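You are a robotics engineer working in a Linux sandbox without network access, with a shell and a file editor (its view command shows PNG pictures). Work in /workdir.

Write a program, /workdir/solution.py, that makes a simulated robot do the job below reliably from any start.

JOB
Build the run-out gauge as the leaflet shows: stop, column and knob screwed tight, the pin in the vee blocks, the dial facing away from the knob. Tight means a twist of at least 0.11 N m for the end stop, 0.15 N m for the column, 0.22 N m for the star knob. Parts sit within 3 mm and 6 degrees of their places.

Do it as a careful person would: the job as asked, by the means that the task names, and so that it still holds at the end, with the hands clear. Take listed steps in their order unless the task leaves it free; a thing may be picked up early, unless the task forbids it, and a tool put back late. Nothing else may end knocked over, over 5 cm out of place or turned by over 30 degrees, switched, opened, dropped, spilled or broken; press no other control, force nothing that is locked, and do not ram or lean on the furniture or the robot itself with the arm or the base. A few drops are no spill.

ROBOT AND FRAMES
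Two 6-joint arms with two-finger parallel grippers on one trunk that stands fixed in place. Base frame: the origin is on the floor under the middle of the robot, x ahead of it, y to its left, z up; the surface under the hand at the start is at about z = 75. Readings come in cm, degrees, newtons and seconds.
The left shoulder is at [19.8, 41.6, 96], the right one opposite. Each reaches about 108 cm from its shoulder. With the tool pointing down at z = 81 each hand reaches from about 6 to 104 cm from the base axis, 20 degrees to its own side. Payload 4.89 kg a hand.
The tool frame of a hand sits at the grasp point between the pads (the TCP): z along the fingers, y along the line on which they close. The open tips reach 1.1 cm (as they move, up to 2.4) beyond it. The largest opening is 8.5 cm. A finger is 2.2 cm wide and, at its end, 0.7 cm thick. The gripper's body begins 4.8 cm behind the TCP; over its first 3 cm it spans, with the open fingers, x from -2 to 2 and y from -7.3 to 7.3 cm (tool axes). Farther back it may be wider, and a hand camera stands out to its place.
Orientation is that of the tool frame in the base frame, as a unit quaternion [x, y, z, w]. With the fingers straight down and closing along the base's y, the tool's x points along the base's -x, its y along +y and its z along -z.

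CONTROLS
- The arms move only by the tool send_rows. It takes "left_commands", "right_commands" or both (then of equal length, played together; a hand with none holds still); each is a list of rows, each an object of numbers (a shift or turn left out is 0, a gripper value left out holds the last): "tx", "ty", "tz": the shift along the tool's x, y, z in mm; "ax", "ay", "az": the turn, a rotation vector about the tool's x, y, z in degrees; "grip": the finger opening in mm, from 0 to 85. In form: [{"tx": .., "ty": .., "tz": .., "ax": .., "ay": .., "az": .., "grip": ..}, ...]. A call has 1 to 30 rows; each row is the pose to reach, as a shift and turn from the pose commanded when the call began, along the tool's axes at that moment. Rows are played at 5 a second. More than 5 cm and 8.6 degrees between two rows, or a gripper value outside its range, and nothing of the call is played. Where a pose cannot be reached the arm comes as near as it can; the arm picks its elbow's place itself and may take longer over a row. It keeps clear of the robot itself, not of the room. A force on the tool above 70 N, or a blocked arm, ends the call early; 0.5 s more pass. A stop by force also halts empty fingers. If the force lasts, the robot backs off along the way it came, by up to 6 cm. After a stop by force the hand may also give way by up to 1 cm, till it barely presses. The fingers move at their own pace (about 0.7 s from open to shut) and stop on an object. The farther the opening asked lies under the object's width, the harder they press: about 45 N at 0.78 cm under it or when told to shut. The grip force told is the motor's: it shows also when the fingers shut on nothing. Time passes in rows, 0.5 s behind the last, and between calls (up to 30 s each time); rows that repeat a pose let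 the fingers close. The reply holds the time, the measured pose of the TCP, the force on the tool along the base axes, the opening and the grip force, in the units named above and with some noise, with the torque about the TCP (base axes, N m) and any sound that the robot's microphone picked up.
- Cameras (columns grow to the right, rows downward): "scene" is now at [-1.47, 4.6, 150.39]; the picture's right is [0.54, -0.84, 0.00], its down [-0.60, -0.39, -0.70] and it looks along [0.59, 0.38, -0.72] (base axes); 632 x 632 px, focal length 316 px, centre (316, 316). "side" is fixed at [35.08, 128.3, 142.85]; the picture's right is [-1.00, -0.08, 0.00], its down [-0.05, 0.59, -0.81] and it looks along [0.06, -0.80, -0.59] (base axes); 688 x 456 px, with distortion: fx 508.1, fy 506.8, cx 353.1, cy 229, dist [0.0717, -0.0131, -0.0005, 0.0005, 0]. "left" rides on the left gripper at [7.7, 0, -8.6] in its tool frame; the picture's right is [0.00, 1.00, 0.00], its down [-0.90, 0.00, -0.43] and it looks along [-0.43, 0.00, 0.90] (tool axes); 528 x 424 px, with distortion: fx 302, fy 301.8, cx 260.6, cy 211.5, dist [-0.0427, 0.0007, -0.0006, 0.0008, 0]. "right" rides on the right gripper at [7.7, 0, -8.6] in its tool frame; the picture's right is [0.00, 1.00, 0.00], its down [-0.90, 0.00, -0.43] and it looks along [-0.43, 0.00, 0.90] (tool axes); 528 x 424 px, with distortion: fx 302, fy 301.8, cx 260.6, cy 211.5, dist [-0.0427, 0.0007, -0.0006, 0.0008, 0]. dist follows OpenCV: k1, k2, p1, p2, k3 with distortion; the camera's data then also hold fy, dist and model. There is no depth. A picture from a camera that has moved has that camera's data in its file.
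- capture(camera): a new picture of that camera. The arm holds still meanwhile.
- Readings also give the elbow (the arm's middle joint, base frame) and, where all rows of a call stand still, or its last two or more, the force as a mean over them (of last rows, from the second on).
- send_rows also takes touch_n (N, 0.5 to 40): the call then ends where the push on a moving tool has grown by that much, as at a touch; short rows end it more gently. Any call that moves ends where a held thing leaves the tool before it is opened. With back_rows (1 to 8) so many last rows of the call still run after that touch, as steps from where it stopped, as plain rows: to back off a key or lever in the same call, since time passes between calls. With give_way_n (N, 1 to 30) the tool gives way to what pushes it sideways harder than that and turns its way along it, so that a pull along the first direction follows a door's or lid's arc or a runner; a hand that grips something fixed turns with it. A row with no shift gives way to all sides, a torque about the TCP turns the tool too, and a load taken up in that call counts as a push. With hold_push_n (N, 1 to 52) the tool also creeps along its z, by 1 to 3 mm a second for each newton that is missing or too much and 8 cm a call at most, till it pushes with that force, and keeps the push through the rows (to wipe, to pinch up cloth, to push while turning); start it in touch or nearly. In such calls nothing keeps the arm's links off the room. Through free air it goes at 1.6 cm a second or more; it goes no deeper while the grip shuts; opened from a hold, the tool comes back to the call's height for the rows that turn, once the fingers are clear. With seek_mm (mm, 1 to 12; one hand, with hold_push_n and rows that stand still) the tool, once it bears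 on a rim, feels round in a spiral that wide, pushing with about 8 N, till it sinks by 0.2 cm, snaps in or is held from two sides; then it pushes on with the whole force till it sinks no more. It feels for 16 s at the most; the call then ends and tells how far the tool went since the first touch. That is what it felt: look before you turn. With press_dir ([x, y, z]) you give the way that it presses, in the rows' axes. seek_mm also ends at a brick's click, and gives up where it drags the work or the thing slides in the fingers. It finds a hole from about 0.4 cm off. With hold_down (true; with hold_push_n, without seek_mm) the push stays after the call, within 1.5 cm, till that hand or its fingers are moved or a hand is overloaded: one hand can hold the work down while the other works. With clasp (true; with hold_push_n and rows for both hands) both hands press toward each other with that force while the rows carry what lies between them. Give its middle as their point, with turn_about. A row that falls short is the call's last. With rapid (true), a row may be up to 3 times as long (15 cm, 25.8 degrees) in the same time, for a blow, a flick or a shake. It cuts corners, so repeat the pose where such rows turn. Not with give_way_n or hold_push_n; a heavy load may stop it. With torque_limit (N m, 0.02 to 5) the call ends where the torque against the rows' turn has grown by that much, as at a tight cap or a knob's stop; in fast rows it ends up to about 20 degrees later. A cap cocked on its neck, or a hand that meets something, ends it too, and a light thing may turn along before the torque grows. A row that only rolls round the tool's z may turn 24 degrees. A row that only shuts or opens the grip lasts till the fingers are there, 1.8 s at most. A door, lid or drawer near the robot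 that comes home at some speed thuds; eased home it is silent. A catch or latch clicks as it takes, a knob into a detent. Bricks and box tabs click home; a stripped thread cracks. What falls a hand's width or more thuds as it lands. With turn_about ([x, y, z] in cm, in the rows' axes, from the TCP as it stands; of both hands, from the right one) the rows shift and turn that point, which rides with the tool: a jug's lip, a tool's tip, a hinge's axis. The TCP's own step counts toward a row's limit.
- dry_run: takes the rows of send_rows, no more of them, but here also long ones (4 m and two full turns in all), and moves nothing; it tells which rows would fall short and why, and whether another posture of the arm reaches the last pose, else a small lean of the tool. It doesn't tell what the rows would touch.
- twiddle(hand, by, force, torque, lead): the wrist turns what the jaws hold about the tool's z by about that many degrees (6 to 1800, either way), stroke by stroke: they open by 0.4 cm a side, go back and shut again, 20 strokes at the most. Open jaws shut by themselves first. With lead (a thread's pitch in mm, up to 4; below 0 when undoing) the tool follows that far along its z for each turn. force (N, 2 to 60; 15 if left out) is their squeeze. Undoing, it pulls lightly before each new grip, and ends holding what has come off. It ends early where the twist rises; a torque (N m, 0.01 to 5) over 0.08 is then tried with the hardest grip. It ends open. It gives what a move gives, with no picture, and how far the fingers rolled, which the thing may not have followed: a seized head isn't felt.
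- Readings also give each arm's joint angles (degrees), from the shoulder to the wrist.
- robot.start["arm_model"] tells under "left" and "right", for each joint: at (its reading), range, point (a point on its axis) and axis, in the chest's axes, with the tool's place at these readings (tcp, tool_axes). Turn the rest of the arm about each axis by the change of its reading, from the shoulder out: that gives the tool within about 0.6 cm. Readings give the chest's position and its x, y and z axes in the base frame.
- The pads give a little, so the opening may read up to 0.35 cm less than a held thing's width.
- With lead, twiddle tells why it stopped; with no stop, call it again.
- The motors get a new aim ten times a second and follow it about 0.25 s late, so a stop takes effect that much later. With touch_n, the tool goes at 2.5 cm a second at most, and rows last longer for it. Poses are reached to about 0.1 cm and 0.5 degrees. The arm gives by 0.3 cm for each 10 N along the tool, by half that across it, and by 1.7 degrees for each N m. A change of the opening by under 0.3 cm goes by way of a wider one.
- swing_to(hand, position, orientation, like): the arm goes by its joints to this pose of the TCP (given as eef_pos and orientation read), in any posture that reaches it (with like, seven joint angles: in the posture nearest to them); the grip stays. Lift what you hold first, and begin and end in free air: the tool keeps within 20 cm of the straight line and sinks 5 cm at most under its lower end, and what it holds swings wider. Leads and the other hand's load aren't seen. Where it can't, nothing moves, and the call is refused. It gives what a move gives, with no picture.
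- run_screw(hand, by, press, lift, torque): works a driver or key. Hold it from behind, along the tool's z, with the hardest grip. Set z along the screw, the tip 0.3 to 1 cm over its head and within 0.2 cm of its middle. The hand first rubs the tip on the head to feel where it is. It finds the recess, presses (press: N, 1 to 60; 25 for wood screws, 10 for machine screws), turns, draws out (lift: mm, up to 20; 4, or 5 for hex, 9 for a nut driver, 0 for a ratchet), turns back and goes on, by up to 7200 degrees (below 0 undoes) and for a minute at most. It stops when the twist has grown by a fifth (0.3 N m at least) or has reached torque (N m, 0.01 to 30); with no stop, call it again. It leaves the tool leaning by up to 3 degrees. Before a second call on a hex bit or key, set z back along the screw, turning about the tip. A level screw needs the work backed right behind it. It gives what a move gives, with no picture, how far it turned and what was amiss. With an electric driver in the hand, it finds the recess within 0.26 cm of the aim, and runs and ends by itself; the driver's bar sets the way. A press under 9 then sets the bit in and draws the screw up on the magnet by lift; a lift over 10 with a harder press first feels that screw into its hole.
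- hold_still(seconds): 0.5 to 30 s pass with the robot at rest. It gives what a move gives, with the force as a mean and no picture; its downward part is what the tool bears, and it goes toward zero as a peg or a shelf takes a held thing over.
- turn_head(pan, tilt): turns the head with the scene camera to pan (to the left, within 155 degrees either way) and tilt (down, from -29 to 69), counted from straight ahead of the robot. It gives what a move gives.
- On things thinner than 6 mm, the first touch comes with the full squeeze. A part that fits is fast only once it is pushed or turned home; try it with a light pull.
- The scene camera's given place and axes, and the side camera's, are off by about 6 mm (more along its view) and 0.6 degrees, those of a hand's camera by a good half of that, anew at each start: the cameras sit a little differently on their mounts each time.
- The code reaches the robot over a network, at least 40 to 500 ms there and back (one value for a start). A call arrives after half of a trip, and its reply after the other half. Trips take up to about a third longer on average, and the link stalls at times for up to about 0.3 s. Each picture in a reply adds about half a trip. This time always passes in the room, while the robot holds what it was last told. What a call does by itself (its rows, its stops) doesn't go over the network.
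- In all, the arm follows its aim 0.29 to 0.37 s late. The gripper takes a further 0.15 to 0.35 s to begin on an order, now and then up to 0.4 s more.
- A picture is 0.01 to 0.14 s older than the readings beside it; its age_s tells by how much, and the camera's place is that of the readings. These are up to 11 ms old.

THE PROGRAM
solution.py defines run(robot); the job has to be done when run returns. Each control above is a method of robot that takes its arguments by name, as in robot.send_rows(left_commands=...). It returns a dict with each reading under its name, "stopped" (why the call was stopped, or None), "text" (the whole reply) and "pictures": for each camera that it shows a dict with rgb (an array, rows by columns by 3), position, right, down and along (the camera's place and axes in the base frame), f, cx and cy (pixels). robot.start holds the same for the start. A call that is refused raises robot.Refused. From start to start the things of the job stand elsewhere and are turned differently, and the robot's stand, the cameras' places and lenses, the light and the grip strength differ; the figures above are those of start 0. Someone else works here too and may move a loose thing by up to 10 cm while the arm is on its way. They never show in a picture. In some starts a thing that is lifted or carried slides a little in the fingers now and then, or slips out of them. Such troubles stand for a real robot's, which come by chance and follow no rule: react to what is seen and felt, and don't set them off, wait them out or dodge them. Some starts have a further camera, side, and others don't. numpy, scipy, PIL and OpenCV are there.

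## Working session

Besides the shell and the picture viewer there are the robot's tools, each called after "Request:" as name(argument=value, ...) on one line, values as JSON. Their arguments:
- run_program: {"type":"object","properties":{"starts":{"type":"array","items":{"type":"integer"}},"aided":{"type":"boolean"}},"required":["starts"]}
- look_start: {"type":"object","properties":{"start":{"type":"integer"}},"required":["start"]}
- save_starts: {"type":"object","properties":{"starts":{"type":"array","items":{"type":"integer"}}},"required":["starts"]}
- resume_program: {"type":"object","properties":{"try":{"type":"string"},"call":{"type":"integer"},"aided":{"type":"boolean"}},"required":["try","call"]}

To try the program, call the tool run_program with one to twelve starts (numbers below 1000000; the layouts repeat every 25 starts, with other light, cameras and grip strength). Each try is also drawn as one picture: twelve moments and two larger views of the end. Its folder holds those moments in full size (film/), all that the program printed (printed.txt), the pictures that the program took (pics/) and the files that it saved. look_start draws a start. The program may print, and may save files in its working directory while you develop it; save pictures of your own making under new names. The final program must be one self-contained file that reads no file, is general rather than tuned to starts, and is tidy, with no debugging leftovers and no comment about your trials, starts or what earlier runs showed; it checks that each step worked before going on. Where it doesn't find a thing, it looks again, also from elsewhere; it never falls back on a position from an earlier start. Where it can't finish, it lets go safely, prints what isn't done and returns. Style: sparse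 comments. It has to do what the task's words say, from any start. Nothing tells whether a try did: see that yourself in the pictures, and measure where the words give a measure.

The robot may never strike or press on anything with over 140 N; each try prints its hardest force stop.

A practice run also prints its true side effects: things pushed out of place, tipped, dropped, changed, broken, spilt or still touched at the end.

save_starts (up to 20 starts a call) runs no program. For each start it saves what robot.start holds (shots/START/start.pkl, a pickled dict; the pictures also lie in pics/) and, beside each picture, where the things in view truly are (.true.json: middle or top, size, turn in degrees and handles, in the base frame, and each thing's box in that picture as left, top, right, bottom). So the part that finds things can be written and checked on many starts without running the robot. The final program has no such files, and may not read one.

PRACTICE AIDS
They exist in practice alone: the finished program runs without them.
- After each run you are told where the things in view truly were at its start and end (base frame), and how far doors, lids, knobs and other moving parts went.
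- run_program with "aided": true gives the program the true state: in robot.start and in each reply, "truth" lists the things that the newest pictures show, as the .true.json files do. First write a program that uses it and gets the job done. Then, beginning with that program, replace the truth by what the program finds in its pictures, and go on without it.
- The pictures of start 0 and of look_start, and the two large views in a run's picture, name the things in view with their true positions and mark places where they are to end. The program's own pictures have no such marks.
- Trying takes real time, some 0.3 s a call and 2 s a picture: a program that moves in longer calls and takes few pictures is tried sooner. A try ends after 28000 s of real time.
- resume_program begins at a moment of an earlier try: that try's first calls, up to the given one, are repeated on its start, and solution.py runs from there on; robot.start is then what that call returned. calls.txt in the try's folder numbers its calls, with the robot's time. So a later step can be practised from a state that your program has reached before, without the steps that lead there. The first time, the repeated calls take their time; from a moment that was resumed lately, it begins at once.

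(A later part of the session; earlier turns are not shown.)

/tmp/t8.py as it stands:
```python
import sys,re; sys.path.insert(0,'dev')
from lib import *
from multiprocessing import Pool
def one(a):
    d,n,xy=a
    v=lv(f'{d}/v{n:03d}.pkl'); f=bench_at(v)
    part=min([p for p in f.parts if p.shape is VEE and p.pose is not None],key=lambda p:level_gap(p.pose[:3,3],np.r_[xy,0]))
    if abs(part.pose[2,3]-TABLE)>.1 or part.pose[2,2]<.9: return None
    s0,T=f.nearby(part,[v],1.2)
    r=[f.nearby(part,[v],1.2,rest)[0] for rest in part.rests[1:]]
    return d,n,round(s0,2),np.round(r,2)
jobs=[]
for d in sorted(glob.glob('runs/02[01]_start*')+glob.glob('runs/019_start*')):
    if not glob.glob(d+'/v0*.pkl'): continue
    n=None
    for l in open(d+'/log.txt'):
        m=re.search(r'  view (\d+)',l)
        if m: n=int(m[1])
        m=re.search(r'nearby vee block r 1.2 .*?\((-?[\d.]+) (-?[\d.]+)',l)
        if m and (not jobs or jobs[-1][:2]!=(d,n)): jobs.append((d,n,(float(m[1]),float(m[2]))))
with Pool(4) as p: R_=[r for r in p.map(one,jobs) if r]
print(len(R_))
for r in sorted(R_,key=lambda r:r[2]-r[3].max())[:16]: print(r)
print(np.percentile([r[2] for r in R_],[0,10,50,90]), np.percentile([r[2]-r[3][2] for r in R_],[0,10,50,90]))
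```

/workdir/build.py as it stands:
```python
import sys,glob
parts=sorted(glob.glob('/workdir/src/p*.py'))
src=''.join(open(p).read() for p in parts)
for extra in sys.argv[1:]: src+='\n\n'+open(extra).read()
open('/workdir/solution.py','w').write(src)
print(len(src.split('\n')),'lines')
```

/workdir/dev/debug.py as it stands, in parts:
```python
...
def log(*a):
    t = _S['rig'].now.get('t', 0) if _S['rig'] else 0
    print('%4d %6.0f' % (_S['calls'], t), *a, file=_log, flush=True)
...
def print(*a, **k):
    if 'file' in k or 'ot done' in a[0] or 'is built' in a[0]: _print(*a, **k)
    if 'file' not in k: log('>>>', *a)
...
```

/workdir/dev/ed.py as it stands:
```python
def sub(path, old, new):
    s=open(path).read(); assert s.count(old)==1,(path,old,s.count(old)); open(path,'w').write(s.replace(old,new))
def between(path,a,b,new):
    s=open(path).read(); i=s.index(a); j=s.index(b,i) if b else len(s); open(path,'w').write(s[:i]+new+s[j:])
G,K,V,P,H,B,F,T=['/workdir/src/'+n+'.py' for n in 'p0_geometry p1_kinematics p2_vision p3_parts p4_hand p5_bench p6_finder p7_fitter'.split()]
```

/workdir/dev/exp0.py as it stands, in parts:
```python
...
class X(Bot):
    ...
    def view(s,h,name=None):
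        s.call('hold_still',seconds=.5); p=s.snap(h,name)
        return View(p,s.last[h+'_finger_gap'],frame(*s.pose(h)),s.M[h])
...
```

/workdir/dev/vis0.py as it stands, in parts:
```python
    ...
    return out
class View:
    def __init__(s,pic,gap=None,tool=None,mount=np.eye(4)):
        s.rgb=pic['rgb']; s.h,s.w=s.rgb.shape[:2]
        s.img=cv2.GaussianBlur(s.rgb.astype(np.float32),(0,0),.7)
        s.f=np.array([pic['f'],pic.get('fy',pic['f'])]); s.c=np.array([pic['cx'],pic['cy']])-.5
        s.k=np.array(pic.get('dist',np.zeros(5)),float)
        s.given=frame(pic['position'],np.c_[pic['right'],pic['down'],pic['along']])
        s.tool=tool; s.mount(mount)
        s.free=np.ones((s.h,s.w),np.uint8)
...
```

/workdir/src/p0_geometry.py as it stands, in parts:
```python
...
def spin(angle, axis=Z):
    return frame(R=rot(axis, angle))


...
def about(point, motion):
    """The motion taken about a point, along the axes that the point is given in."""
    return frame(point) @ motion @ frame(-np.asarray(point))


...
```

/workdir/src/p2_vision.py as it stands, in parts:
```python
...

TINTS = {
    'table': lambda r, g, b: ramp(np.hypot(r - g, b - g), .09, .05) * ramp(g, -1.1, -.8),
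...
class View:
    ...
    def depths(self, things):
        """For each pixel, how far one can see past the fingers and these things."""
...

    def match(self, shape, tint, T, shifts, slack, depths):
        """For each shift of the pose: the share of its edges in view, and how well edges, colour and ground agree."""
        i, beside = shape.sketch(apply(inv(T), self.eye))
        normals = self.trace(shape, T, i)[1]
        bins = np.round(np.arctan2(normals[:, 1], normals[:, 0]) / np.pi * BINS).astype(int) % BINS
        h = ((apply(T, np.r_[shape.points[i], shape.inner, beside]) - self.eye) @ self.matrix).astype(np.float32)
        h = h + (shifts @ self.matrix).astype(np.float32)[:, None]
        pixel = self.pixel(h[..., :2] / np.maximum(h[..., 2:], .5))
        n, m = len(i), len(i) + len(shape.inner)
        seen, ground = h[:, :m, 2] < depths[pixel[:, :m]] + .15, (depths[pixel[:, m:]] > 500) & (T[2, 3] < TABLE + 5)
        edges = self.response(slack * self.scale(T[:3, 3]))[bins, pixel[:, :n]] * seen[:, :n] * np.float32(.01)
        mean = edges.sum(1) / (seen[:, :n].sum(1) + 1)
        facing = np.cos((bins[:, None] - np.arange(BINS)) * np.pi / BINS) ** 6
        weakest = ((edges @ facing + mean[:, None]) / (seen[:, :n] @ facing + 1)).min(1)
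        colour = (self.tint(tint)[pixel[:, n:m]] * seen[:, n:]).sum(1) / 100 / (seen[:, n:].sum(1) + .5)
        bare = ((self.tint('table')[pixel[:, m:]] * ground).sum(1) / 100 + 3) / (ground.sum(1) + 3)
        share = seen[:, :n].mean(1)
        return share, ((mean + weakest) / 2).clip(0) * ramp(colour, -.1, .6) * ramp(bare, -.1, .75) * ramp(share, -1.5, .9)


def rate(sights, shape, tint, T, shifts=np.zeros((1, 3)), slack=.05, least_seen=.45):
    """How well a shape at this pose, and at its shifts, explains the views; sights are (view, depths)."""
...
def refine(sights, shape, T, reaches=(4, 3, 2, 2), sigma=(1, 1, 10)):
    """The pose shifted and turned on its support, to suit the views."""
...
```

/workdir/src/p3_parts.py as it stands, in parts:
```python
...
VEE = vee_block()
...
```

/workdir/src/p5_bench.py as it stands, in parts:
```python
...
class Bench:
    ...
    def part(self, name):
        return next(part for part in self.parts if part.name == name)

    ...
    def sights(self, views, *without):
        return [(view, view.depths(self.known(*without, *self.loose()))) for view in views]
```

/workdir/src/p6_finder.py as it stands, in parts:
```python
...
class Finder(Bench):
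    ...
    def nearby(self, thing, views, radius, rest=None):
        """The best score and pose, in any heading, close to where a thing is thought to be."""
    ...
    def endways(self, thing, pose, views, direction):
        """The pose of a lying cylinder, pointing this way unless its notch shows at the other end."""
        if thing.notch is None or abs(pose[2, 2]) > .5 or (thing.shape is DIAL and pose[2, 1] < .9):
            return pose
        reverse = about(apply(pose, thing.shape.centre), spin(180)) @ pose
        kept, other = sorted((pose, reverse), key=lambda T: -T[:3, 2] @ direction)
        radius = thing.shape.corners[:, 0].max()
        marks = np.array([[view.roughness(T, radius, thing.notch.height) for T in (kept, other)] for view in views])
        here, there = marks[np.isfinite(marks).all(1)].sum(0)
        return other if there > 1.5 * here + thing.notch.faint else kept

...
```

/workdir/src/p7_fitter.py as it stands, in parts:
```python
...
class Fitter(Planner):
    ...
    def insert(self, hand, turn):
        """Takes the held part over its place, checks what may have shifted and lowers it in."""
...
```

```bash
cd /workdir && cat > /tmp/e9.py <<'E'
import sys; sys.path.insert(0,'dev')
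from ed import *
sub(V,"    def match(self, shape, tint, T, shifts, slack, depths):",'''    def contrast(self, shape, T, U):
        """How much darker it is where only pose T puts a shape than where only pose U does, over all such pixels."""
        here, there = (self.depths([Placed(shape, P)]) < 500 for P in (T, U))
        shade, count = np.log(self.rgb.mean(2).ravel() + 10), min((here & ~there).sum(), (there & ~here).sum())
        return count and count * (shade[there & ~here].mean() - shade[here & ~there].mean())

    def match(self, shape, tint, T, shifts, slack, depths):''')
sub(V,"class View:","Placed = namedtuple('Placed', 'shape pose')\n\n\nclass View:") if 0 else None
sub(V,"TINTS = {","Placed = namedtuple('Placed', 'shape pose')\nTINTS = {")
sub(F,'''        """The pose of a lying cylinder, pointing this way unless its notch shows at the other end."""
''','''        """The pose of a lying cylinder or a vee block, pointing this way unless its notch shows at the other end."""
        if thing.shape is VEE:
            reverse = pose @ about(VEE.centre, spin(180, Y))
            return reverse if sum(view.contrast(VEE, reverse, pose) for view in views) > 2 else pose
''')
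E
python3 /tmp/e9.py; cat > /tmp/t8b.py <<'E'
s=open('/tmp/t8.py').read()
s=s.replace("    r=[f.nearby(part,[v],1.2,rest)[0] for rest in part.rests[1:]]\n    return d,n,round(s0,2),np.round(r,2)","""    U=T@about(VEE.centre,spin(180,Y)); U2=refine(f.sights([v],part),VEE,U); S=f.sights([v],part)
    return d[5:],n,round(float(s0),2),round(float(v.contrast(VEE,U,T)),1),round(float(v.contrast(VEE,U2@about(VEE.centre,spin(180,Y)),U2)),1),round(float(rate(S,VEE,'black',U2)[0]),2)""")
s=s[:s.index('print(len(R_))')]+"for r in R_: print(*r)"
exec(s)
E
python3 /tmp/t8b.py | paste - - -
```

```text
020_start10 38 0.56 -52.7 60.0 0.39	020_start10 41 0.57 -56.7 47.4 0.41	020_start12 30 0.61 -62.9 50.2 0.4
020_start12 33 0.8 0.0 0.0 0.6	020_start14 47 0.56 -75.5 68.9 0.39	020_start14 50 0.77 0.0 0.0 0.65
020_start15 32 0.54 -8.3 3.8 0.5	020_start15 35 0.57 -5.4 3.6 0.48	020_start2 35 0.56 -47.2 45.9 0.43
020_start2 38 0.76 0.0 0.0 0.6	020_start21 42 0.56 -59.1 54.6 0.41	020_start21 45 0.57 -50.0 51.2 0.37
020_start24 46 0.59 -52.2 42.5 0.45	020_start24 49 0.6 -51.9 47.6 0.44	020_start24 52 0.51 -2.1 0.0 0.52
020_start24 55 0.68 0.0 0.0 0.55	020_start8 93 0.58 -42.9 42.8 0.45	020_start8 96 0.74 0.0 0.0 0.55
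021_start11 51 0.56 -61.5 63.4 0.41	021_start11 54 0.59 -59.2 50.4 0.41	021_start16 30 0.6 -5.4 2.4 0.54
021_start16 33 0.76 0.0 0.0 0.64	021_start19 48 0.6 -44.6 51.2 0.42	021_start19 51 0.57 -57.7 49.1 0.41
021_start19 54 0.53 -1.4 0.3 0.41	021_start19 62 0.25 17.9 -26.7 0.26	021_start19 65 0.24 -66.7 26.3 0.35
021_start19 68 0.24 -59.9 17.2 0.35	021_start19 90 0.25 -70.3 17.2 0.36	021_start19 93 0.25 -64.7 23.5 0.37
021_start19 96 0.25 -67.9 21.5 0.37	021_start19 102 0.25 -65.8 22.3 0.37	021_start22 35 0.57 -49.4 63.0 0.4
021_start22 38 0.58 -48.9 48.9 0.43	021_start22 41 0.56 -44.6 42.7 0.42	021_start4 34 0.57 -9.8 5.3 0.52
021_start4 37 0.76 0.0 0.0 0.55	021_start6 53 0.59 -3.4 2.7 0.5	021_start6 56 0.58 -53.7 51.4 0.4
021_start8 38 0.57 -44.6 45.7 0.46	021_start8 41 0.7 0.0 0.0 0.55	021_start8 44 0.64 -2.5 0.1 0.53
```

```bash
cd /workdir && python3 /tmp/t6.py 2>&1 | sed -n 2p | cut -c1-120; cat dev/t_plan.py; (python3 dev/t_plan.py 0 1 2 3 4 5 6 7 8 9 10 11 12 > /tmp/pa.txt & python3 dev/t_plan.py 13 14 15 16 17 18 19 20 21 22 23 24 > /tmp/pb.txt; wait); cat /tmp/pa.txt /tmp/pb.txt | cut -c1-260
```

```text
021_start19 [52, 53] vee block True (73.11 10.97 76.80 y19.6 up[-0.  1. -0.]) on seat False base (72.11 -9.97 75.02 y-14
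exec(open('/workdir/dev/sim.py').read())
for s in map(int,sys.argv[1:]):
    f=layout(s); t0=time.time()
    if f is None: print(s,'no leaflet'); continue
    for p in f.parts:
        if p.pose is not None:
            o=bring(f,p)
            if len(o)>2 or o[-1]!='OK': f.out.append(p.name+': '+', '.join(o))
        p.pose=f.seat_of(p)
    print(s,' | '.join(f.out),'%.0fs'%(time.time()-t0),flush=True)
0  7s
1  8s
2  5s
3 gauge arm: l g3 30>30 rest0, l g0 0>0, OK 11s
4  6s
5  6s
6  5s
7  8s
8 dial indicator: drag r60 w4.4, l g0 45>45 rest0, l g0 45>45, OK 20s
9  5s
10  6s
11 dial indicator: r g0 0>0 rest0, r g0 45>45, OK 9s
12  6s
13  7s
14  6s
15  8s
16  7s
17  7s
18 dial indicator: r g0 0>0 rest0, r g0 45>45, OK 17s
19  9s
20  5s
21 gauge arm: drag l45 w3.9, r g1 30>30, OK 12s
22 dial indicator: l g0 0>0 rest0, l g0 45>45, OK 7s
23  6s
24 vee block: l g0 0>0 rest0, r g0 0>0, OK | vee block: l g0 30>30 rest0, r g1 0>0, OK 10s
```

```bash
cd /workdir && cp -r src /tmp/src_023 && cp -r src dev/src_023 && python3 build.py dev/debug.py
```

```text
2126 lines
```

Request:
run_program(starts=[25,26,28,29,30,32,33,34,38,42,43,45], aided=false)

```text
start 25: the program ran to its end; ended at 1274 s after 462 calls; force stops 0; side effects: none; picture: runs/023_start25/film.png
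truly, at the start (base frame, cm): gauge base middle [46.0, 48.6, 76.8], turned 65.0 degrees; vee block middle [35.5, 67.7, 77.1], turned 8.0 degrees; vee block middle [25.9, 65.8, 77.1], turned 16.0 degrees; setting pin middle [40.2, 76.3, 75.6], turned 8.0 degrees; guide rod middle [51.8, 28.9, 79.6], turned -79.0 degrees; thick spacer middle [29.5, 52.4, 75.7], turned 40.0 degrees; thin spacer middle [61.1, 11.8, 75.5], turned -73.0 degrees; gauge arm middle [53.5, 76.4, 75.6], turned 150.0 degrees; washer middle [52.7, 24.2, 80.4], turned -79.0 degrees; stem bush middle [68.5, 9.0, 76.0], turned 22.0 degrees; dial indicator middle [47.9, 8.0, 75.8], turned -77.0 degrees; end stop middle [31.0, 68.9, 77.1], turned 72.0 degrees; column middle [30.8, 31.6, 79.1], turned 16.0 degrees; star knob middle [42.8, 30.2, 76.3], turned -166.0 degrees; parts holder middle [52.8, 23.5, 77.6], turned -79.0 degrees; leaflet middle [70.6, 42.2, 88.3], turned -92.0 degrees
truly, at the end (base frame, cm): gauge base middle [45.9, 48.6, 76.8], turned 65.0 degrees; vee block middle [51.0, 48.0, 78.4], turned 65.0 degrees; vee block middle [49.6, 45.0, 78.4], turned -115.0 degrees; setting pin middle [50.4, 46.7, 80.5], turned 154.0 degrees; guide rod middle [40.5, 51.2, 80.6], turned -37.0 degrees; thick spacer middle [44.4, 49.3, 81.3], turned 19.0 degrees; thin spacer middle [44.4, 49.3, 82.5], turned -24.0 degrees; gauge arm middle [45.4, 48.9, 83.6], turned 66.0 degrees; washer middle [44.4, 49.3, 84.4], turned -38.0 degrees; stem bush middle [50.3, 46.6, 84.0], turned 65.0 degrees; dial indicator middle [50.3, 46.6, 85.7], turned 64.0 degrees; end stop middle [48.8, 43.4, 79.6], turned 51.0 degrees; column middle [44.4, 49.3, 81.7], turned 51.0 degrees; star knob middle [44.4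, 49.3, 85.9], turned 166.0 degrees
The gauge is built.

start 26: the program ran to its end; ended at 1219 s after 487 calls; force stops 0; side effects: none; picture: runs/023_start26/film.png
truly, at the start (base frame, cm): gauge base middle [39.7, 34.6, 76.8], turned -115.0 degrees; vee block middle [48.6, 68.2, 77.1], turned 31.0 degrees; vee block middle [36.8, 66.7, 77.1], turned 24.0 degrees; setting pin middle [43.5, 71.6, 75.6], turned -34.0 degrees; guide rod middle [54.6, 15.4, 79.6], turned -92.0 degrees; thick spacer middle [31.9, 18.6, 75.7], turned -5.0 degrees; thin spacer middle [61.1, -0.2, 75.5], turned 11.0 degrees; gauge arm middle [62.9, 55.9, 75.6], turned 56.0 degrees; washer middle [54.4, 10.6, 80.4], turned -92.0 degrees; stem bush middle [57.4, 22.2, 76.0], turned 36.0 degrees; dial indicator middle [42.2, 9.7, 75.8], turned 81.0 degrees; end stop middle [33.6, 51.3, 77.1], turned 111.0 degrees; column middle [55.4, 34.0, 79.1], turned -35.0 degrees; star knob middle [30.3, 12.9, 76.3], turned -134.0 degrees; parts holder middle [54.4, 9.9, 77.6], turned -92.0 degrees; leaflet middle [72.1, 27.7, 88.3], turned -91.0 degrees
truly, at the end (base frame, cm): gauge base middle [39.7, 34.5, 76.8], turned -115.0 degrees; vee block middle [36.1, 38.1, 78.4], turned 65.0 degrees; vee block middle [34.6, 35.0, 78.4], turned -115.0 degrees; setting pin middle [35.3, 36.5, 80.5], turned -25.0 degrees; guide rod middle [45.1, 32.0, 80.6], turned -73.0 degrees; thick spacer middle [41.2, 33.8, 81.3], turned 5.0 degrees; thin spacer middle [41.2, 33.8, 82.5], turned 48.0 degrees; gauge arm middle [40.2, 34.3, 83.6], turned -114.0 degrees; washer middle [41.2, 33.9, 84.4], turned -49.0 degrees; stem bush middle [35.3, 36.5, 84.0], turned 72.0 degrees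; dial indicator middle [35.3, 36.5, 85.7], turned -115.0 degrees; end stop middle [36.8, 39.7, 79.6], turned 140.0 degrees; column middle [41.2, 33.8, 81.7], turned -24.0 degrees; star knob middle [41.2, 33.8, 85.9], turned -145.0 degrees
The gauge is built.

start 28: the program ran to its end; ended at 1362 s after 472 calls; force stops 0; side effects: none; picture: runs/023_start28/film.png
truly, at the start (base frame, cm): gauge base middle [77.5, -2.0, 76.8], turned 127.0 degrees; vee block middle [73.1, 14.2, 77.1], turned -71.0 degrees; vee block middle [80.4, 16.9, 77.1], turned -27.0 degrees; setting pin middle [86.4, 16.4, 75.6], turned -68.0 degrees; guide rod middle [69.1, -26.7, 79.6], turned -126.0 degrees; thick spacer middle [60.9, -5.5, 75.7], turned 125.0 degrees; thin spacer middle [53.7, -22.0, 75.5], turned -38.0 degrees; gauge arm middle [98.9, 10.5, 75.6], turned -45.0 degrees; washer middle [66.3, -30.6, 80.4], turned -126.0 degrees; stem bush middle [40.8, -18.8, 76.0], turned 99.0 degrees; dial indicator middle [66.8, -13.3, 75.8], turned 74.0 degrees; end stop middle [102.6, 6.5, 77.1], turned -151.0 degrees; column middle [61.0, 3.9, 79.1], turned 104.0 degrees; star knob middle [54.3, -10.0, 76.3], turned 110.0 degrees; parts holder middle [65.8, -31.2, 77.6], turned -126.0 degrees; leaflet middle [98.5, -23.5, 88.3], turned -132.0 degrees
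truly, at the end (base frame, cm): gauge base middle [77.5, -2.0, 76.8], turned 127.0 degrees; vee block middle [82.3, -0.5, 78.4], turned -53.0 degrees; vee block middle [80.3, 2.2, 78.4], turned -53.0 degrees; setting pin middle [81.2, 1.0, 80.5], turned 37.0 degrees; guide rod middle [72.7, -5.6, 80.6], turned -101.0 degrees; thick spacer middle [76.1, -3.0, 81.3], turned 138.0 degrees; thin spacer middle [76.2, -3.0, 82.5], turned -25.0 degrees; gauge arm middle [77.0, -2.3, 83.6], turned 128.0 degrees; washer middle [76.2, -3.0, 84.4], turned -100.0 degrees; stem bush middle [81.3, 1.0, 84.0], turned 100.0 degrees; dial indicator middle [81.3, 0.9, 85.7], turned 127.0 degrees; end stop middle [83.4, -1.9, 79.6], turned -155.0 degrees; column middle [76.1, -3.0, 81.7], turned 128.0 degrees; star knob middle [76.1, -3.0, 85.9], turned 80.0 degrees
The gauge is built.

start 29: the program ran to its end; ended at 1833 s after 684 calls; force stops 0; side effects: none; picture: runs/023_start29/film.png
truly, at the start (base frame, cm): gauge base middle [39.7, 46.4, 76.8], turned -95.0 degrees; vee block middle [35.8, 78.7, 77.1], turned 9.0 degrees; vee block middle [23.6, 75.8, 77.1], turned 0.0 degrees; setting pin middle [45.3, 75.2, 75.6], turned -16.0 degrees; guide rod middle [45.2, 25.5, 79.6], turned -86.0 degrees; thick spacer middle [28.6, 26.5, 75.7], turned 72.0 degrees; thin spacer middle [61.0, 24.8, 75.5], turned -33.0 degrees; gauge arm middle [59.3, 75.7, 75.6], turned -119.0 degrees; washer middle [45.6, 20.7, 80.4], turned -86.0 degrees; stem bush middle [55.5, 27.8, 76.0], turned -77.0 degrees; dial indicator middle [29.7, 18.5, 75.8], turned 118.0 degrees; end stop middle [26.3, 57.1, 77.1], turned 155.0 degrees; column middle [47.8, 64.1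, 79.1], turned 12.0 degrees; star knob middle [26.1, 47.4, 76.3], turned 17.0 degrees; parts holder middle [45.6, 20.0, 77.6], turned -86.0 degrees; outer plate middle [51.0, 107.4, 77.0], turned 0.0 degrees
truly, at the end (base frame, cm): gauge base middle [39.7, 46.4, 76.8], turned -95.0 degrees; vee block middle [35.1, 48.5, 78.4], turned 84.0 degrees; vee block middle [34.8, 45.2, 78.4], turned -96.0 degrees; setting pin middle [35.0, 46.8, 80.5], turned -6.0 degrees; guide rod middle [45.7, 45.9, 80.6], turned -61.0 degrees; thick spacer middle [41.5, 46.3, 81.3], turned 111.0 degrees; thin spacer middle [41.5, 46.3, 82.5], turned -9.0 degrees; gauge arm middle [40.3, 46.3, 83.6], turned -94.0 degrees; washer middle [41.4, 46.2, 84.4], turned -45.0 degrees; stem bush middle [35.0, 46.7, 84.0], turned -49.0 degrees; dial indicator middle [35.2, 37.9, 77.3], turned -69.0 degrees; end stop middle [35.3, 50.3, 79.6], turned 153.0 degrees; column middle [41.4, 46.2, 81.7], turned -3.0 degrees; star knob middle [41.4, 46.2, 85.9], turned -36.0 degrees
Not done: dial indicator

start 30: the program ran to its end; ended at 1166 s after 448 calls; force stops 0; side effects: none; picture: runs/023_start30/film.png
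truly, at the start (base frame, cm): gauge base middle [58.6, 8.3, 76.8], turned -51.0 degrees; vee block middle [47.8, 24.5, 77.1], turned 2.0 degrees; vee block middle [42.2, 17.4, 77.1], turned -21.0 degrees; setting pin middle [52.4, 27.9, 75.6], turned 22.0 degrees; guide rod middle [58.7, -19.8, 79.6], turned -59.0 degrees; thick spacer middle [55.1, -6.9, 75.7], turned -60.0 degrees; thin spacer middle [36.9, -23.5, 75.5], turned 10.0 degrees; gauge arm middle [64.1, 36.7, 75.6], turned 165.0 degrees; washer middle [61.1, -24.0, 80.4], turned -59.0 degrees; stem bush middle [41.8, 2.7, 76.0], turned 128.0 degrees; dial indicator middle [45.9, -18.7, 75.8], turned -8.0 degrees; end stop middle [36.4, 6.2, 77.1], turned 112.0 degrees; column middle [36.7, 19.8, 79.1], turned 88.0 degrees; star knob middle [45.4, -30.1, 76.3], turned 129.0 degrees; parts holder middle [61.5, -24.6, 77.6], turned -59.0 degrees; outer plate middle [66.0, 57.4, 77.0], turned 0.0 degrees
truly, at the end (base frame, cm): gauge base middle [58.6, 8.3, 76.8], turned -51.0 degrees; vee block middle [53.8, 6.7, 78.4], turned -51.0 degrees; vee block middle [56.0, 4.0, 78.4], turned -51.0 degrees; setting pin middle [54.9, 5.3, 80.5], turned 38.0 degrees; guide rod middle [63.3, 12.1, 80.5], turned -39.0 degrees; thick spacer middle [59.9, 9.4, 81.3], turned -36.0 degrees; thin spacer middle [60.0, 9.4, 82.5], turned 37.0 degrees; gauge arm middle [59.1, 8.7, 83.6], turned -51.0 degrees; washer middle [59.9, 9.4, 84.4], turned 53.0 degrees; stem bush middle [54.9, 5.2, 84.0], turned 138.0 degrees; dial indicator middle [54.9, 5.2, 85.7], turned -51.0 degrees; end stop middle [52.7, 8.0, 79.6], turned 120.0 degrees; column middle [60.0, 9.4, 81.7], turned 69.0 degrees; star knob middle [59.9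, 9.4, 85.9], turned -37.0 degrees
The gauge is built.

start 32: the program ran to its end; ended at 1366 s after 558 calls; force stops 0; side effects: none; picture: runs/023_start32/film.png
truly, at the start (base frame, cm): gauge base middle [42.8, 44.7, 76.8], turned -155.0 degrees; vee block middle [29.8, 66.9, 77.1], turned -4.0 degrees; vee block middle [35.1, 79.2, 77.1], turned -25.0 degrees; setting pin middle [37.9, 70.8, 75.6], turned 21.0 degrees; guide rod middle [47.8, 27.5, 79.6], turned -84.0 degrees; thick spacer middle [33.7, 27.3, 75.7], turned -63.0 degrees; thin spacer middle [23.3, 15.4, 75.5], turned -92.0 degrees; gauge arm middle [53.4, 66.7, 75.6], turned 145.0 degrees; washer middle [48.3, 22.7, 80.4], turned -84.0 degrees; stem bush middle [69.1, 30.5, 76.0], turned 100.0 degrees; dial indicator middle [37.0, 16.5, 75.8], turned 42.0 degrees; end stop middle [43.3, 63.3, 77.1], turned -11.0 degrees; column middle [49.8, 79.5, 79.1], turned 119.0 degrees; star knob middle [25.7, 59.6, 76.3], turned 30.0 degrees; parts holder middle [48.4, 22.0, 77.6], turned -84.0 degrees; outer plate middle [51.0, 107.4, 77.0], turned 0.0 degrees
truly, at the end (base frame, cm): gauge base middle [42.8, 44.7, 76.8], turned -155.0 degrees; vee block middle [39.3, 48.4, 78.4], turned 25.0 degrees; vee block middle [42.3, 49.8, 78.4], turned 25.0 degrees; setting pin middle [40.5, 48.9, 80.5], turned 115.0 degrees; guide rod middle [45.3, 39.3, 80.5], turned -66.0 degrees; thick spacer middle [43.5, 43.2, 81.3], turned -3.0 degrees; thin spacer middle [43.5, 43.2, 82.5], turned -39.0 degrees; gauge arm middle [43.1, 44.2, 83.6], turned -155.0 degrees; washer middle [43.6, 43.1, 84.4], turned -65.0 degrees; stem bush middle [40.9, 49.0, 84.0], turned -154.0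 degrees; dial indicator middle [40.9, 49.0, 85.7], turned -155.0 degrees; end stop middle [43.9, 50.5, 79.6], turned -24.0 degrees; column middle [43.5, 43.2, 81.7], turned 100.0 degrees; star knob middle [43.5, 43.2, 85.9], turned -52.0 degrees
The gauge is built.

start 33: the program ran to its end; ended at 1611 s after 544 calls; force stops 0; side effects: none; picture: runs/023_start33/film.png
truly, at the start (base frame, cm): gauge base middle [53.5, 45.6, 76.8], turned 93.0 degrees; vee block middle [52.8, 69.8, 77.1], turned 9.0 degrees; vee block middle [43.2, 69.7, 77.1], turned 15.0 degrees; setting pin middle [41.4, 58.9, 75.6], turned 16.0 degrees; guide rod middle [52.3, 14.7, 79.6], turned -88.0 degrees; thick spacer middle [41.3, 36.8, 75.7], turned -146.0 degrees; thin spacer middle [40.2, 47.7, 75.5], turned 89.0 degrees; gauge arm middle [56.5, 81.1, 75.6], turned -92.0 degrees; washer middle [52.4, 9.9, 80.4], turned -88.0 degrees; stem bush middle [45.4, 1.0, 76.0], turned 85.0 degrees; dial indicator middle [72.1, 18.0, 76.1], turned -56.0 degrees; end stop middle [56.9, 58.9, 77.1], turned -164.0 degrees; column middle [62.2, 60.4, 79.1], turned -146.0 degrees; star knob middle [57.8, 25.1, 76.3], turned -5.0 degrees; parts holder middle [52.5, 9.2, 77.6], turned -88.0 degrees
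truly, at the end (base frame, cm): gauge base middle [53.5, 45.6, 76.8], turned 93.0 degrees; vee block middle [58.2, 47.5, 78.4], turned 93.0 degrees; vee block middle [58.4, 44.2, 78.4], turned -87.0 degrees; setting pin middle [58.3, 45.9, 80.5], turned -177.0 degrees; guide rod middle [47.5, 45.3, 80.6], turned -31.0 degrees; thick spacer middle [51.8, 45.5, 81.3], turned -125.0 degrees; thin spacer middle [51.8, 45.5, 82.5], turned 79.0 degrees; gauge arm middle [52.9, 45.6, 83.6], turned 94.0 degrees; washer middle [51.7, 45.5, 84.4], turned -54.0 degrees; stem bush middle [58.3, 45.9, 84.0], turned 128.0 degrees; dial indicator middle [58.3, 46.0, 85.7], turned 93.0 degrees; end stop middle [58.5, 42.4, 79.6], turned -177.0 degrees; column middle [51.8, 45.5, 81.7], turned -131.0 degrees; star knob middle [51.8, 45.5, 85.9], turned -166.0 degrees
The gauge is built.

start 34: the program ran to its end; ended at 1193 s after 466 calls; force stops 0; side effects: none; picture: runs/023_start34/film.png
truly, at the start (base frame, cm): gauge base middle [71.3, 0.6, 76.8], turned 46.0 degrees; vee block middle [71.2, 26.6, 77.1], turned -58.0 degrees; vee block middle [76.5, 38.7, 77.1], turned -21.0 degrees; setting pin middle [93.7, 27.3, 75.6], turned -19.0 degrees; guide rod middle [65.8, -15.7, 79.6], turned -168.0 degrees; thick spacer middle [54.6, 3.5, 75.7], turned 143.0 degrees; thin spacer middle [53.9, -2.3, 75.5], turned -149.0 degrees; gauge arm middle [98.8, 14.2, 75.6], turned 22.0 degrees; washer middle [61.2, -16.7, 80.4], turned -168.0 degrees; stem bush middle [54.9, 10.8, 76.0], turned 122.0 degrees; dial indicator middle [39.1, -2.8, 75.8], turned -4.0 degrees; end stop middle [99.0, 32.2, 77.1], turned 134.0 degrees; column middle [87.6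, 18.6, 79.1], turned 95.0 degrees; star knob middle [44.6, -9.2, 76.3], turned 59.0 degrees; parts holder middle [60.5, -16.9, 77.6], turned -168.0 degrees; leaflet middle [90.9, -18.9, 88.3], turned -141.0 degrees
truly, at the end (base frame, cm): gauge base middle [71.3, 0.6, 76.8], turned 46.0 degrees; vee block middle [75.9, -1.5, 78.4], turned -135.0 degrees; vee block middle [73.5, -3.9, 78.4], turned 45.0 degrees; setting pin middle [74.7, -2.7, 80.5], turned -45.0 degrees; guide rod middle [67.0, 4.8, 80.5], turned -146.0 degrees; thick spacer middle [70.0, 1.8, 81.3], turned 149.0 degrees; thin spacer middle [70.0, 1.8, 82.5], turned -135.0 degrees; gauge arm middle [70.8, 1.1, 83.6], turned 46.0 degrees; washer middle [70.1, 1.8, 84.4], turned -137.0 degrees; stem bush middle [74.7, -2.8, 84.0], turned 125.0 degrees; dial indicator middle [74.7, -2.8, 85.7], turned 46.0 degrees; end stop middle [72.3, -5.2, 79.6], turned -1.0 degrees; column middle [70.1, 1.8, 81.7], turned -85.0 degrees; star knob middle [70.1, 1.8, 85.9], turned 29.0 degrees
The gauge is built.

start 38: the program ran to its end; ended at 1367 s after 477 calls; force stops 0; side effects: none; picture: runs/023_start38/film.png
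truly, at the start (base frame, cm): gauge base middle [69.1, -4.0, 76.8], turned -36.0 degrees; vee block middle [81.6, 7.8, 77.1], turned -17.0 degrees; vee block middle [80.6, 18.7, 77.1], turned -58.0 degrees; setting pin middle [75.8, 14.8, 75.6], turned -70.0 degrees; guide rod middle [58.4, -34.9, 79.6], turned -151.0 degrees; thick spacer middle [44.9, -32.7, 75.7], turned 16.0 degrees; thin spacer middle [49.6, -10.0, 75.5], turned 107.0 degrees; gauge arm middle [97.5, 23.1, 75.6], turned 117.0 degrees; washer middle [54.2, -37.2, 80.4], turned -151.0 degrees; stem bush middle [60.0, -21.5, 76.0], turned 149.0 degrees; dial indicator middle [77.2, -18.6, 75.8], turned -163.0 degrees; end stop middle [40.0, -15.6, 77.1], turned -159.0 degrees; column middle [94.1, 3.8, 79.1], turned 9.0 degrees; star knob middle [49.1, -17.3, 76.3], turned -41.0 degrees; parts holder middle [53.6, -37.6, 77.6], turned -151.0 degrees; leaflet middle [88.9, -33.0, 88.3], turned -132.0 degrees
truly, at the end (base frame, cm): gauge base middle [69.1, -4.0, 76.8], turned -36.0 degrees; vee block middle [64.9, -6.8, 78.4], turned -36.0 degrees; vee block middle [67.7, -8.8, 78.4], turned -36.0 degrees; setting pin middle [66.4, -7.9, 80.5], turned 54.0 degrees; guide rod middle [72.6, 0.9, 80.5], turned -115.0 degrees; thick spacer middle [70.1, -2.6, 81.3], turned -49.0 degrees; thin spacer middle [70.1, -2.6, 82.5], turned 113.0 degrees; gauge arm middle [69.4, -3.4, 83.6], turned -37.0 degrees; stem bush middle [66.1, -7.7, 84.0], turned 157.0 degrees; dial indicator middle [66.2, -7.8, 85.7], turned -36.0 degrees; end stop middle [63.5, -5.8, 79.6], turned -151.0 degrees; column middle [70.1, -2.6, 81.7], turned -4.0 degrees; star knob middle [70.1, -2.6, 85.9], turned 126.0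 degrees
The gauge is built.

start 42: the program ran to its end; ended at 1202 s after 450 calls; force stops 0; side effects: none; picture: runs/023_start42/film.png
truly, at the start (base frame, cm): gauge base middle [75.4, 1.2, 76.8], turned -147.0 degrees; vee block middle [79.3, 24.4, 77.1], turned -49.0 degrees; vee block middle [87.9, 27.5, 77.1], turned -29.0 degrees; setting pin middle [73.4, 18.3, 75.6], turned -58.0 degrees; guide rod middle [54.4, -23.2, 79.6], turned -125.0 degrees; thick spacer middle [70.0, -16.3, 75.7], turned 38.0 degrees; thin spacer middle [49.5, -14.0, 75.5], turned -46.0 degrees; gauge arm middle [96.7, 12.4, 75.6], turned 82.0 degrees; washer middle [51.6, -27.1, 80.4], turned -125.0 degrees; stem bush middle [64.4, -18.6, 76.0], turned -39.0 degrees; dial indicator middle [55.4, -3.8, 75.8], turned 138.0 degrees; end stop middle [59.2, 10.7, 77.1], turned -37.0 degrees; column middle [63.7, 12.9, 79.1], turned -40.0 degrees; star knob middle [49.1, 0.8, 76.3], turned -124.0 degrees; parts holder middle [51.2, -27.7, 77.6], turned -125.0 degrees; leaflet middle [88.5, -24.0, 88.3], turned -128.0 degrees
truly, at the end (base frame, cm): gauge base middle [75.4, 1.2, 76.8], turned -147.0 degrees; vee block middle [71.4, 4.3, 78.4], turned -147.0 degrees; vee block middle [74.3, 6.2, 78.4], turned 33.0 degrees; setting pin middle [72.7, 5.2, 80.5], turned 123.0 degrees; guide rod middle [78.6, -3.8, 80.5], turned -111.0 degrees; thick spacer middle [76.3, -0.2, 81.3], turned 56.0 degrees; thin spacer middle [76.3, -0.2, 82.5], turned -28.0 degrees; gauge arm middle [75.7, 0.7, 83.6], turned -147.0 degrees; washer middle [76.4, -0.2, 84.4], turned -101.0 degrees; stem bush middle [72.8, 5.3, 84.0], turned -23.0 degrees; dial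 indicator middle [72.9, 5.3, 85.7], turned -147.0 degrees; end stop middle [75.8, 7.1, 79.6], turned -37.0 degrees; column middle [76.3, -0.2, 81.7], turned -57.0 degrees; star knob middle [76.3, -0.2, 85.9], turned -166.0 degrees
The gauge is built.

start 43: the program ran to its end; ended at 1494 s after 571 calls; force stops 0; side effects: none; picture: runs/023_start43/film.png
truly, at the start (base frame, cm): gauge base middle [70.7, -17.0, 76.8], turned -135.0 degrees; vee block middle [83.5, 2.1, 77.1], turned -68.0 degrees; vee block middle [88.8, 17.6, 77.1], turned -17.0 degrees; setting pin middle [89.5, -7.0, 75.6], turned -57.0 degrees; guide rod middle [61.0, -32.0, 79.6], turned -136.0 degrees; thick spacer middle [51.1, -19.3, 75.7], turned -32.0 degrees; thin spacer middle [47.7, -15.8, 75.5], turned -168.0 degrees; gauge arm middle [82.6, -22.8, 75.6], turned 128.0 degrees; washer middle [57.5, -35.3, 80.4], turned -136.0 degrees; stem bush middle [57.6, -9.1, 76.0], turned -138.0 degrees; dial indicator middle [65.5, -51.1, 75.8], turned -89.0 degrees; end stop middle [89.8, -13.0, 77.1], turned -51.0 degrees; column middle [96.8, 7.1, 79.1], turned -99.0 degrees; star knob middle [43.3, -32.8, 76.3], turned 64.0 degrees; parts holder middle [57.0, -35.8, 77.6], turned -136.0 degrees; leaflet middle [92.3, -38.0, 88.3], turned -132.0 degrees
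truly, at the end (base frame, cm): gauge base middle [70.7, -17.0, 76.8], turned -135.0 degrees; vee block middle [66.1, -14.8, 78.4], turned -135.0 degrees; vee block middle [68.4, -12.4, 78.4], turned 45.0 degrees; setting pin middle [67.1, -13.8, 80.5], turned -45.0 degrees; guide rod middle [74.9, -21.3, 80.5], turned -124.0 degrees; thick spacer middle [71.9, -18.2, 81.3], turned -2.0 degrees; thin spacer middle [71.9, -18.2, 82.5], turned -168.0 degrees; gauge arm middle [71.1, -17.4, 83.6], turned -136.0 degrees; washer middle [71.9, -18.2, 84.4], turned 123.0 degrees; stem bush middle [67.3, -13.5, 84.0], turned -142.0 degrees; dial indicator middle [67.3, -13.6, 85.7], turned -135.0 degrees; end stop middle [69.7, -11.1, 79.6], turned -70.0 degrees; column middle [71.9, -18.2, 81.7], turned -150.0 degrees; star knob middle [71.9, -18.2, 85.9], turned 38.0 degrees
The gauge is built.

start 45: the program ran to its end; ended at 1192 s after 474 calls; force stops 0; side effects: none; picture: runs/023_start45/film.png
truly, at the start (base frame, cm): gauge base middle [68.2, -0.1, 76.8], turned -143.0 degrees; vee block middle [80.0, 12.4, 77.1], turned -5.0 degrees; vee block middle [82.6, 19.8, 77.1], turned -81.0 degrees; setting pin middle [93.1, 10.7, 75.6], turned -49.0 degrees; guide rod middle [59.1, -30.1, 79.6], turned -132.0 degrees; thick spacer middle [39.4, -34.1, 75.7], turned 45.0 degrees; thin spacer middle [55.8, -20.4, 75.5], turned 124.0 degrees; gauge arm middle [94.5, 2.7, 75.6], turned -56.0 degrees; washer middle [55.9, -33.7, 80.4], turned -132.0 degrees; stem bush middle [47.8, -24.4, 76.0], turned 5.0 degrees; dial indicator middle [45.8, -14.5, 75.8], turned 40.0 degrees; end stop middle [98.4, 16.5, 77.1], turned 35.0 degrees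; column middle [73.9, -15.9, 79.1], turned -18.0 degrees; star knob middle [81.6, -10.6, 76.3], turned -51.0 degrees; parts holder middle [55.4, -34.2, 77.6], turned -132.0 degrees
truly, at the end (base frame, cm): gauge base middle [68.2, -0.1, 76.8], turned -144.0 degrees; vee block middle [66.8, 4.9, 78.4], turned 36.0 degrees; vee block middle [64.0, 2.8, 78.4], turned -144.0 degrees; setting pin middle [65.3, 3.8, 80.5], turned 126.0 degrees; guide rod middle [71.8, -4.9, 80.5], turned -114.0 degrees; thick spacer middle [69.2, -1.4, 81.3], turned 55.0 degrees; thin spacer middle [69.3, -1.4, 82.5], turned 132.0 degrees; gauge arm middle [68.5, -0.5, 83.6], turned -143.0 degrees; washer middle [69.2, -1.4, 84.4], turned -86.0 degrees; stem bush middle [65.4, 3.8, 84.0], turned 28.0 degrees; dial indicator middle [65.4, 3.8, 85.7], turned -144.0 degrees; end stop middle [68.2, 5.9, 79.6], turned -109.0 degrees; column middle [69.3, -1.4, 81.7], turned 7.0 degrees; star knob middle [69.2, -1.4, 85.9], turned -97.0 degrees
The gauge is built.
```

```bash
cd /workdir; grep ">>>" runs/023_start*/log.txt | grep -v "is in place\|is built" | cut -c10-150; awk '/==== PART setting pin/{f=1} /==== PART thick/{f=0} f' runs/023_start32/log.txt | cut -c1-220 | head -50
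```

```text
start25/log.txt: 314    820 >>> With the gauge arm: the fingers shut on nothing.
start26/log.txt:  89    162 >>> With the end stop: stopped in row 7 (left hand): the held thing left the tool; the commanded pose is now the 
start26/log.txt: 350    812 >>> With the washer: stopped in row 9 (left hand): the held thing left the tool; the commanded pose is now the me
start29/log.txt: 463   1240 >>> With the dial indicator: stopped in row 17 (right hand): the held thing left the tool; the commanded pose is 
start29/log.txt: 683   1828 >>> Stopped: the dial indicator could not be found.
start29/log.txt: 684   1832 >>> Not done: dial indicator
start32/log.txt: 412   1112 >>> With the dial indicator: the arm fell short.
start32/log.txt: 530   1315 >>> The dial indicator needs another go.
start33/log.txt: 400   1173 >>> With the dial indicator: there is no room to work on it.
start33/log.txt: 415   1246 >>> With the dial indicator: the fingers met something.
start33/log.txt: 428   1298 >>> With the dial indicator: the fingers met something.
start33/log.txt: 442   1355 >>> With the dial indicator: the fingers met something.
start34/log.txt: 317    768 >>> With the gauge arm: stopped in row 9 (left hand): the held thing left the tool; the commanded pose is now the
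start38/log.txt: 332    865 >>> With the gauge arm: the fingers shut on nothing.
start42/log.txt: 143    458 >>> With the guide rod: it is no longer held right.
start42/log.txt: 173    512 >>> With the guide rod: it did not stay where it was put.
start43/log.txt:  79    161 >>> With the end stop: stopped in row 10 (right hand): the held thing left the tool; the commanded pose is now th
start43/log.txt: 298    804 >>> With the thick spacer: stopped in row 8 (right hand): the held thing left the tool; the commanded pose is now
start43/log.txt: 314    832 >>> With the thick spacer: the fingers shut on nothing.
start43/log.txt: 388    977 >>> With the gauge arm: stopped in row 1 (right hand): the held thing left the tool; the commanded pose is now th
start45/log.txt: 264    654 >>> With the thick spacer: the fingers shut on nothing.
 182    530 ==== PART setting pin (38.00 70.82 75.60 y110.5 t90.0) seat (40.77 48.99 80.56 y-154.8 t90.0) cpu 28
 182    530   plan left grip 0 tilt 0 (38.00 70.82 77.67 y110.5 t180.0) seat (40.77 48.99 80.56 y-154.8 t90.0)
 185    535   view 36 left (38.00 70.83 84.71 y110.4 t179.7)
 185    535   nearby setting pin r 1.2 score 0.50 0.50 (38.00 70.82 75.60 y110.5 t90.0) -> (37.96 70.76 75.60 y-69.5 t90.0) 
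 185    535   plan left grip 0 tilt 0 (37.96 70.76 77.67 y-69.5 t180.0) seat (40.77 48.99 80.56 y-154.8 t90.0)
 189    543   view 37 left (37.92 70.79 84.70 y-69.7 t179.6)
 189    543   nearby setting pin r 1.2 score 0.37 0.37 (37.96 70.76 75.60 y-69.5 t90.0) -> (38.11 70.86 75.60 y114.3 t90.0) 
 189    543   nearby setting pin r 3.662214450449026 score 0.35 0.35 (37.96 70.76 75.60 y-69.5 t90.0) -> (38.00 70.84 75.60 y-69.4 t90.0) 
 189    543   plan left grip 0 tilt 0 (38.11 70.86 77.67 y-65.7 t180.0) seat (40.77 48.99 80.56 y-154.8 t90.0)
 191    548     send_rows {'touch_n': 8} |  | pos [38.13, 70.79, 78.31] F [0.9, 0.2, -0.4] M [0.0, 0.01, -0.03] gap 2.64
 194    552   took setting pin gap 1.20 F [-0.2  1.1  0.8] grip 29.0
 198    559   view 38 left (40.73 48.94 85.54 y-154.6 t179.5)
 198    559   load [0. 0. 0.] turn 0.0 gap 1.20 score 0.08 
 198    559   base score 0.59 exposure 0.45 True
 204    567     send_rows {'touch_n': 3.5} | row 6 (left): TOUCH | pos [40.69, 48.99, 83.13] F [-0.4, -0.1, -1.3] M [0.0, -0.01, -0.01] gap 1.2
 204    567   lowered (40.76 49.02 81.03 y-162.1 t89.5) short 0.47
 205    574     send_rows {'seek_mm': 4, 'hold_push_n': 8, 'press_dir': [-0.0, 0.0, 1.0]} | row 3 (left): it sank and bears again, or is held from two sides | pos [40.35, 48.86, 82.75] F [2.8, 0.3, -0.3] M [0.02, -0.07, 
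 205    574       TEXT the left tool went since the first touch: [-0.35, -0.12, 0.06]
 205    574   felt 0.09
 205    574   inserted (40.43 48.90 80.65 y-151.8 t89.0) seat (40.77 48.99 80.56 y-154.8 t90.0)
 209    579   view 39 left (40.23 48.81 89.70 y-154.7 t179.2)
 209    579   nearby setting pin r 0.5 score 0.64 0.64 (40.43 48.90 80.56 y-154.8 t90.0) -> (40.62 48.92 80.56 y-155.3 t90.0) 
 209    579 >>> The setting pin is in place.
```

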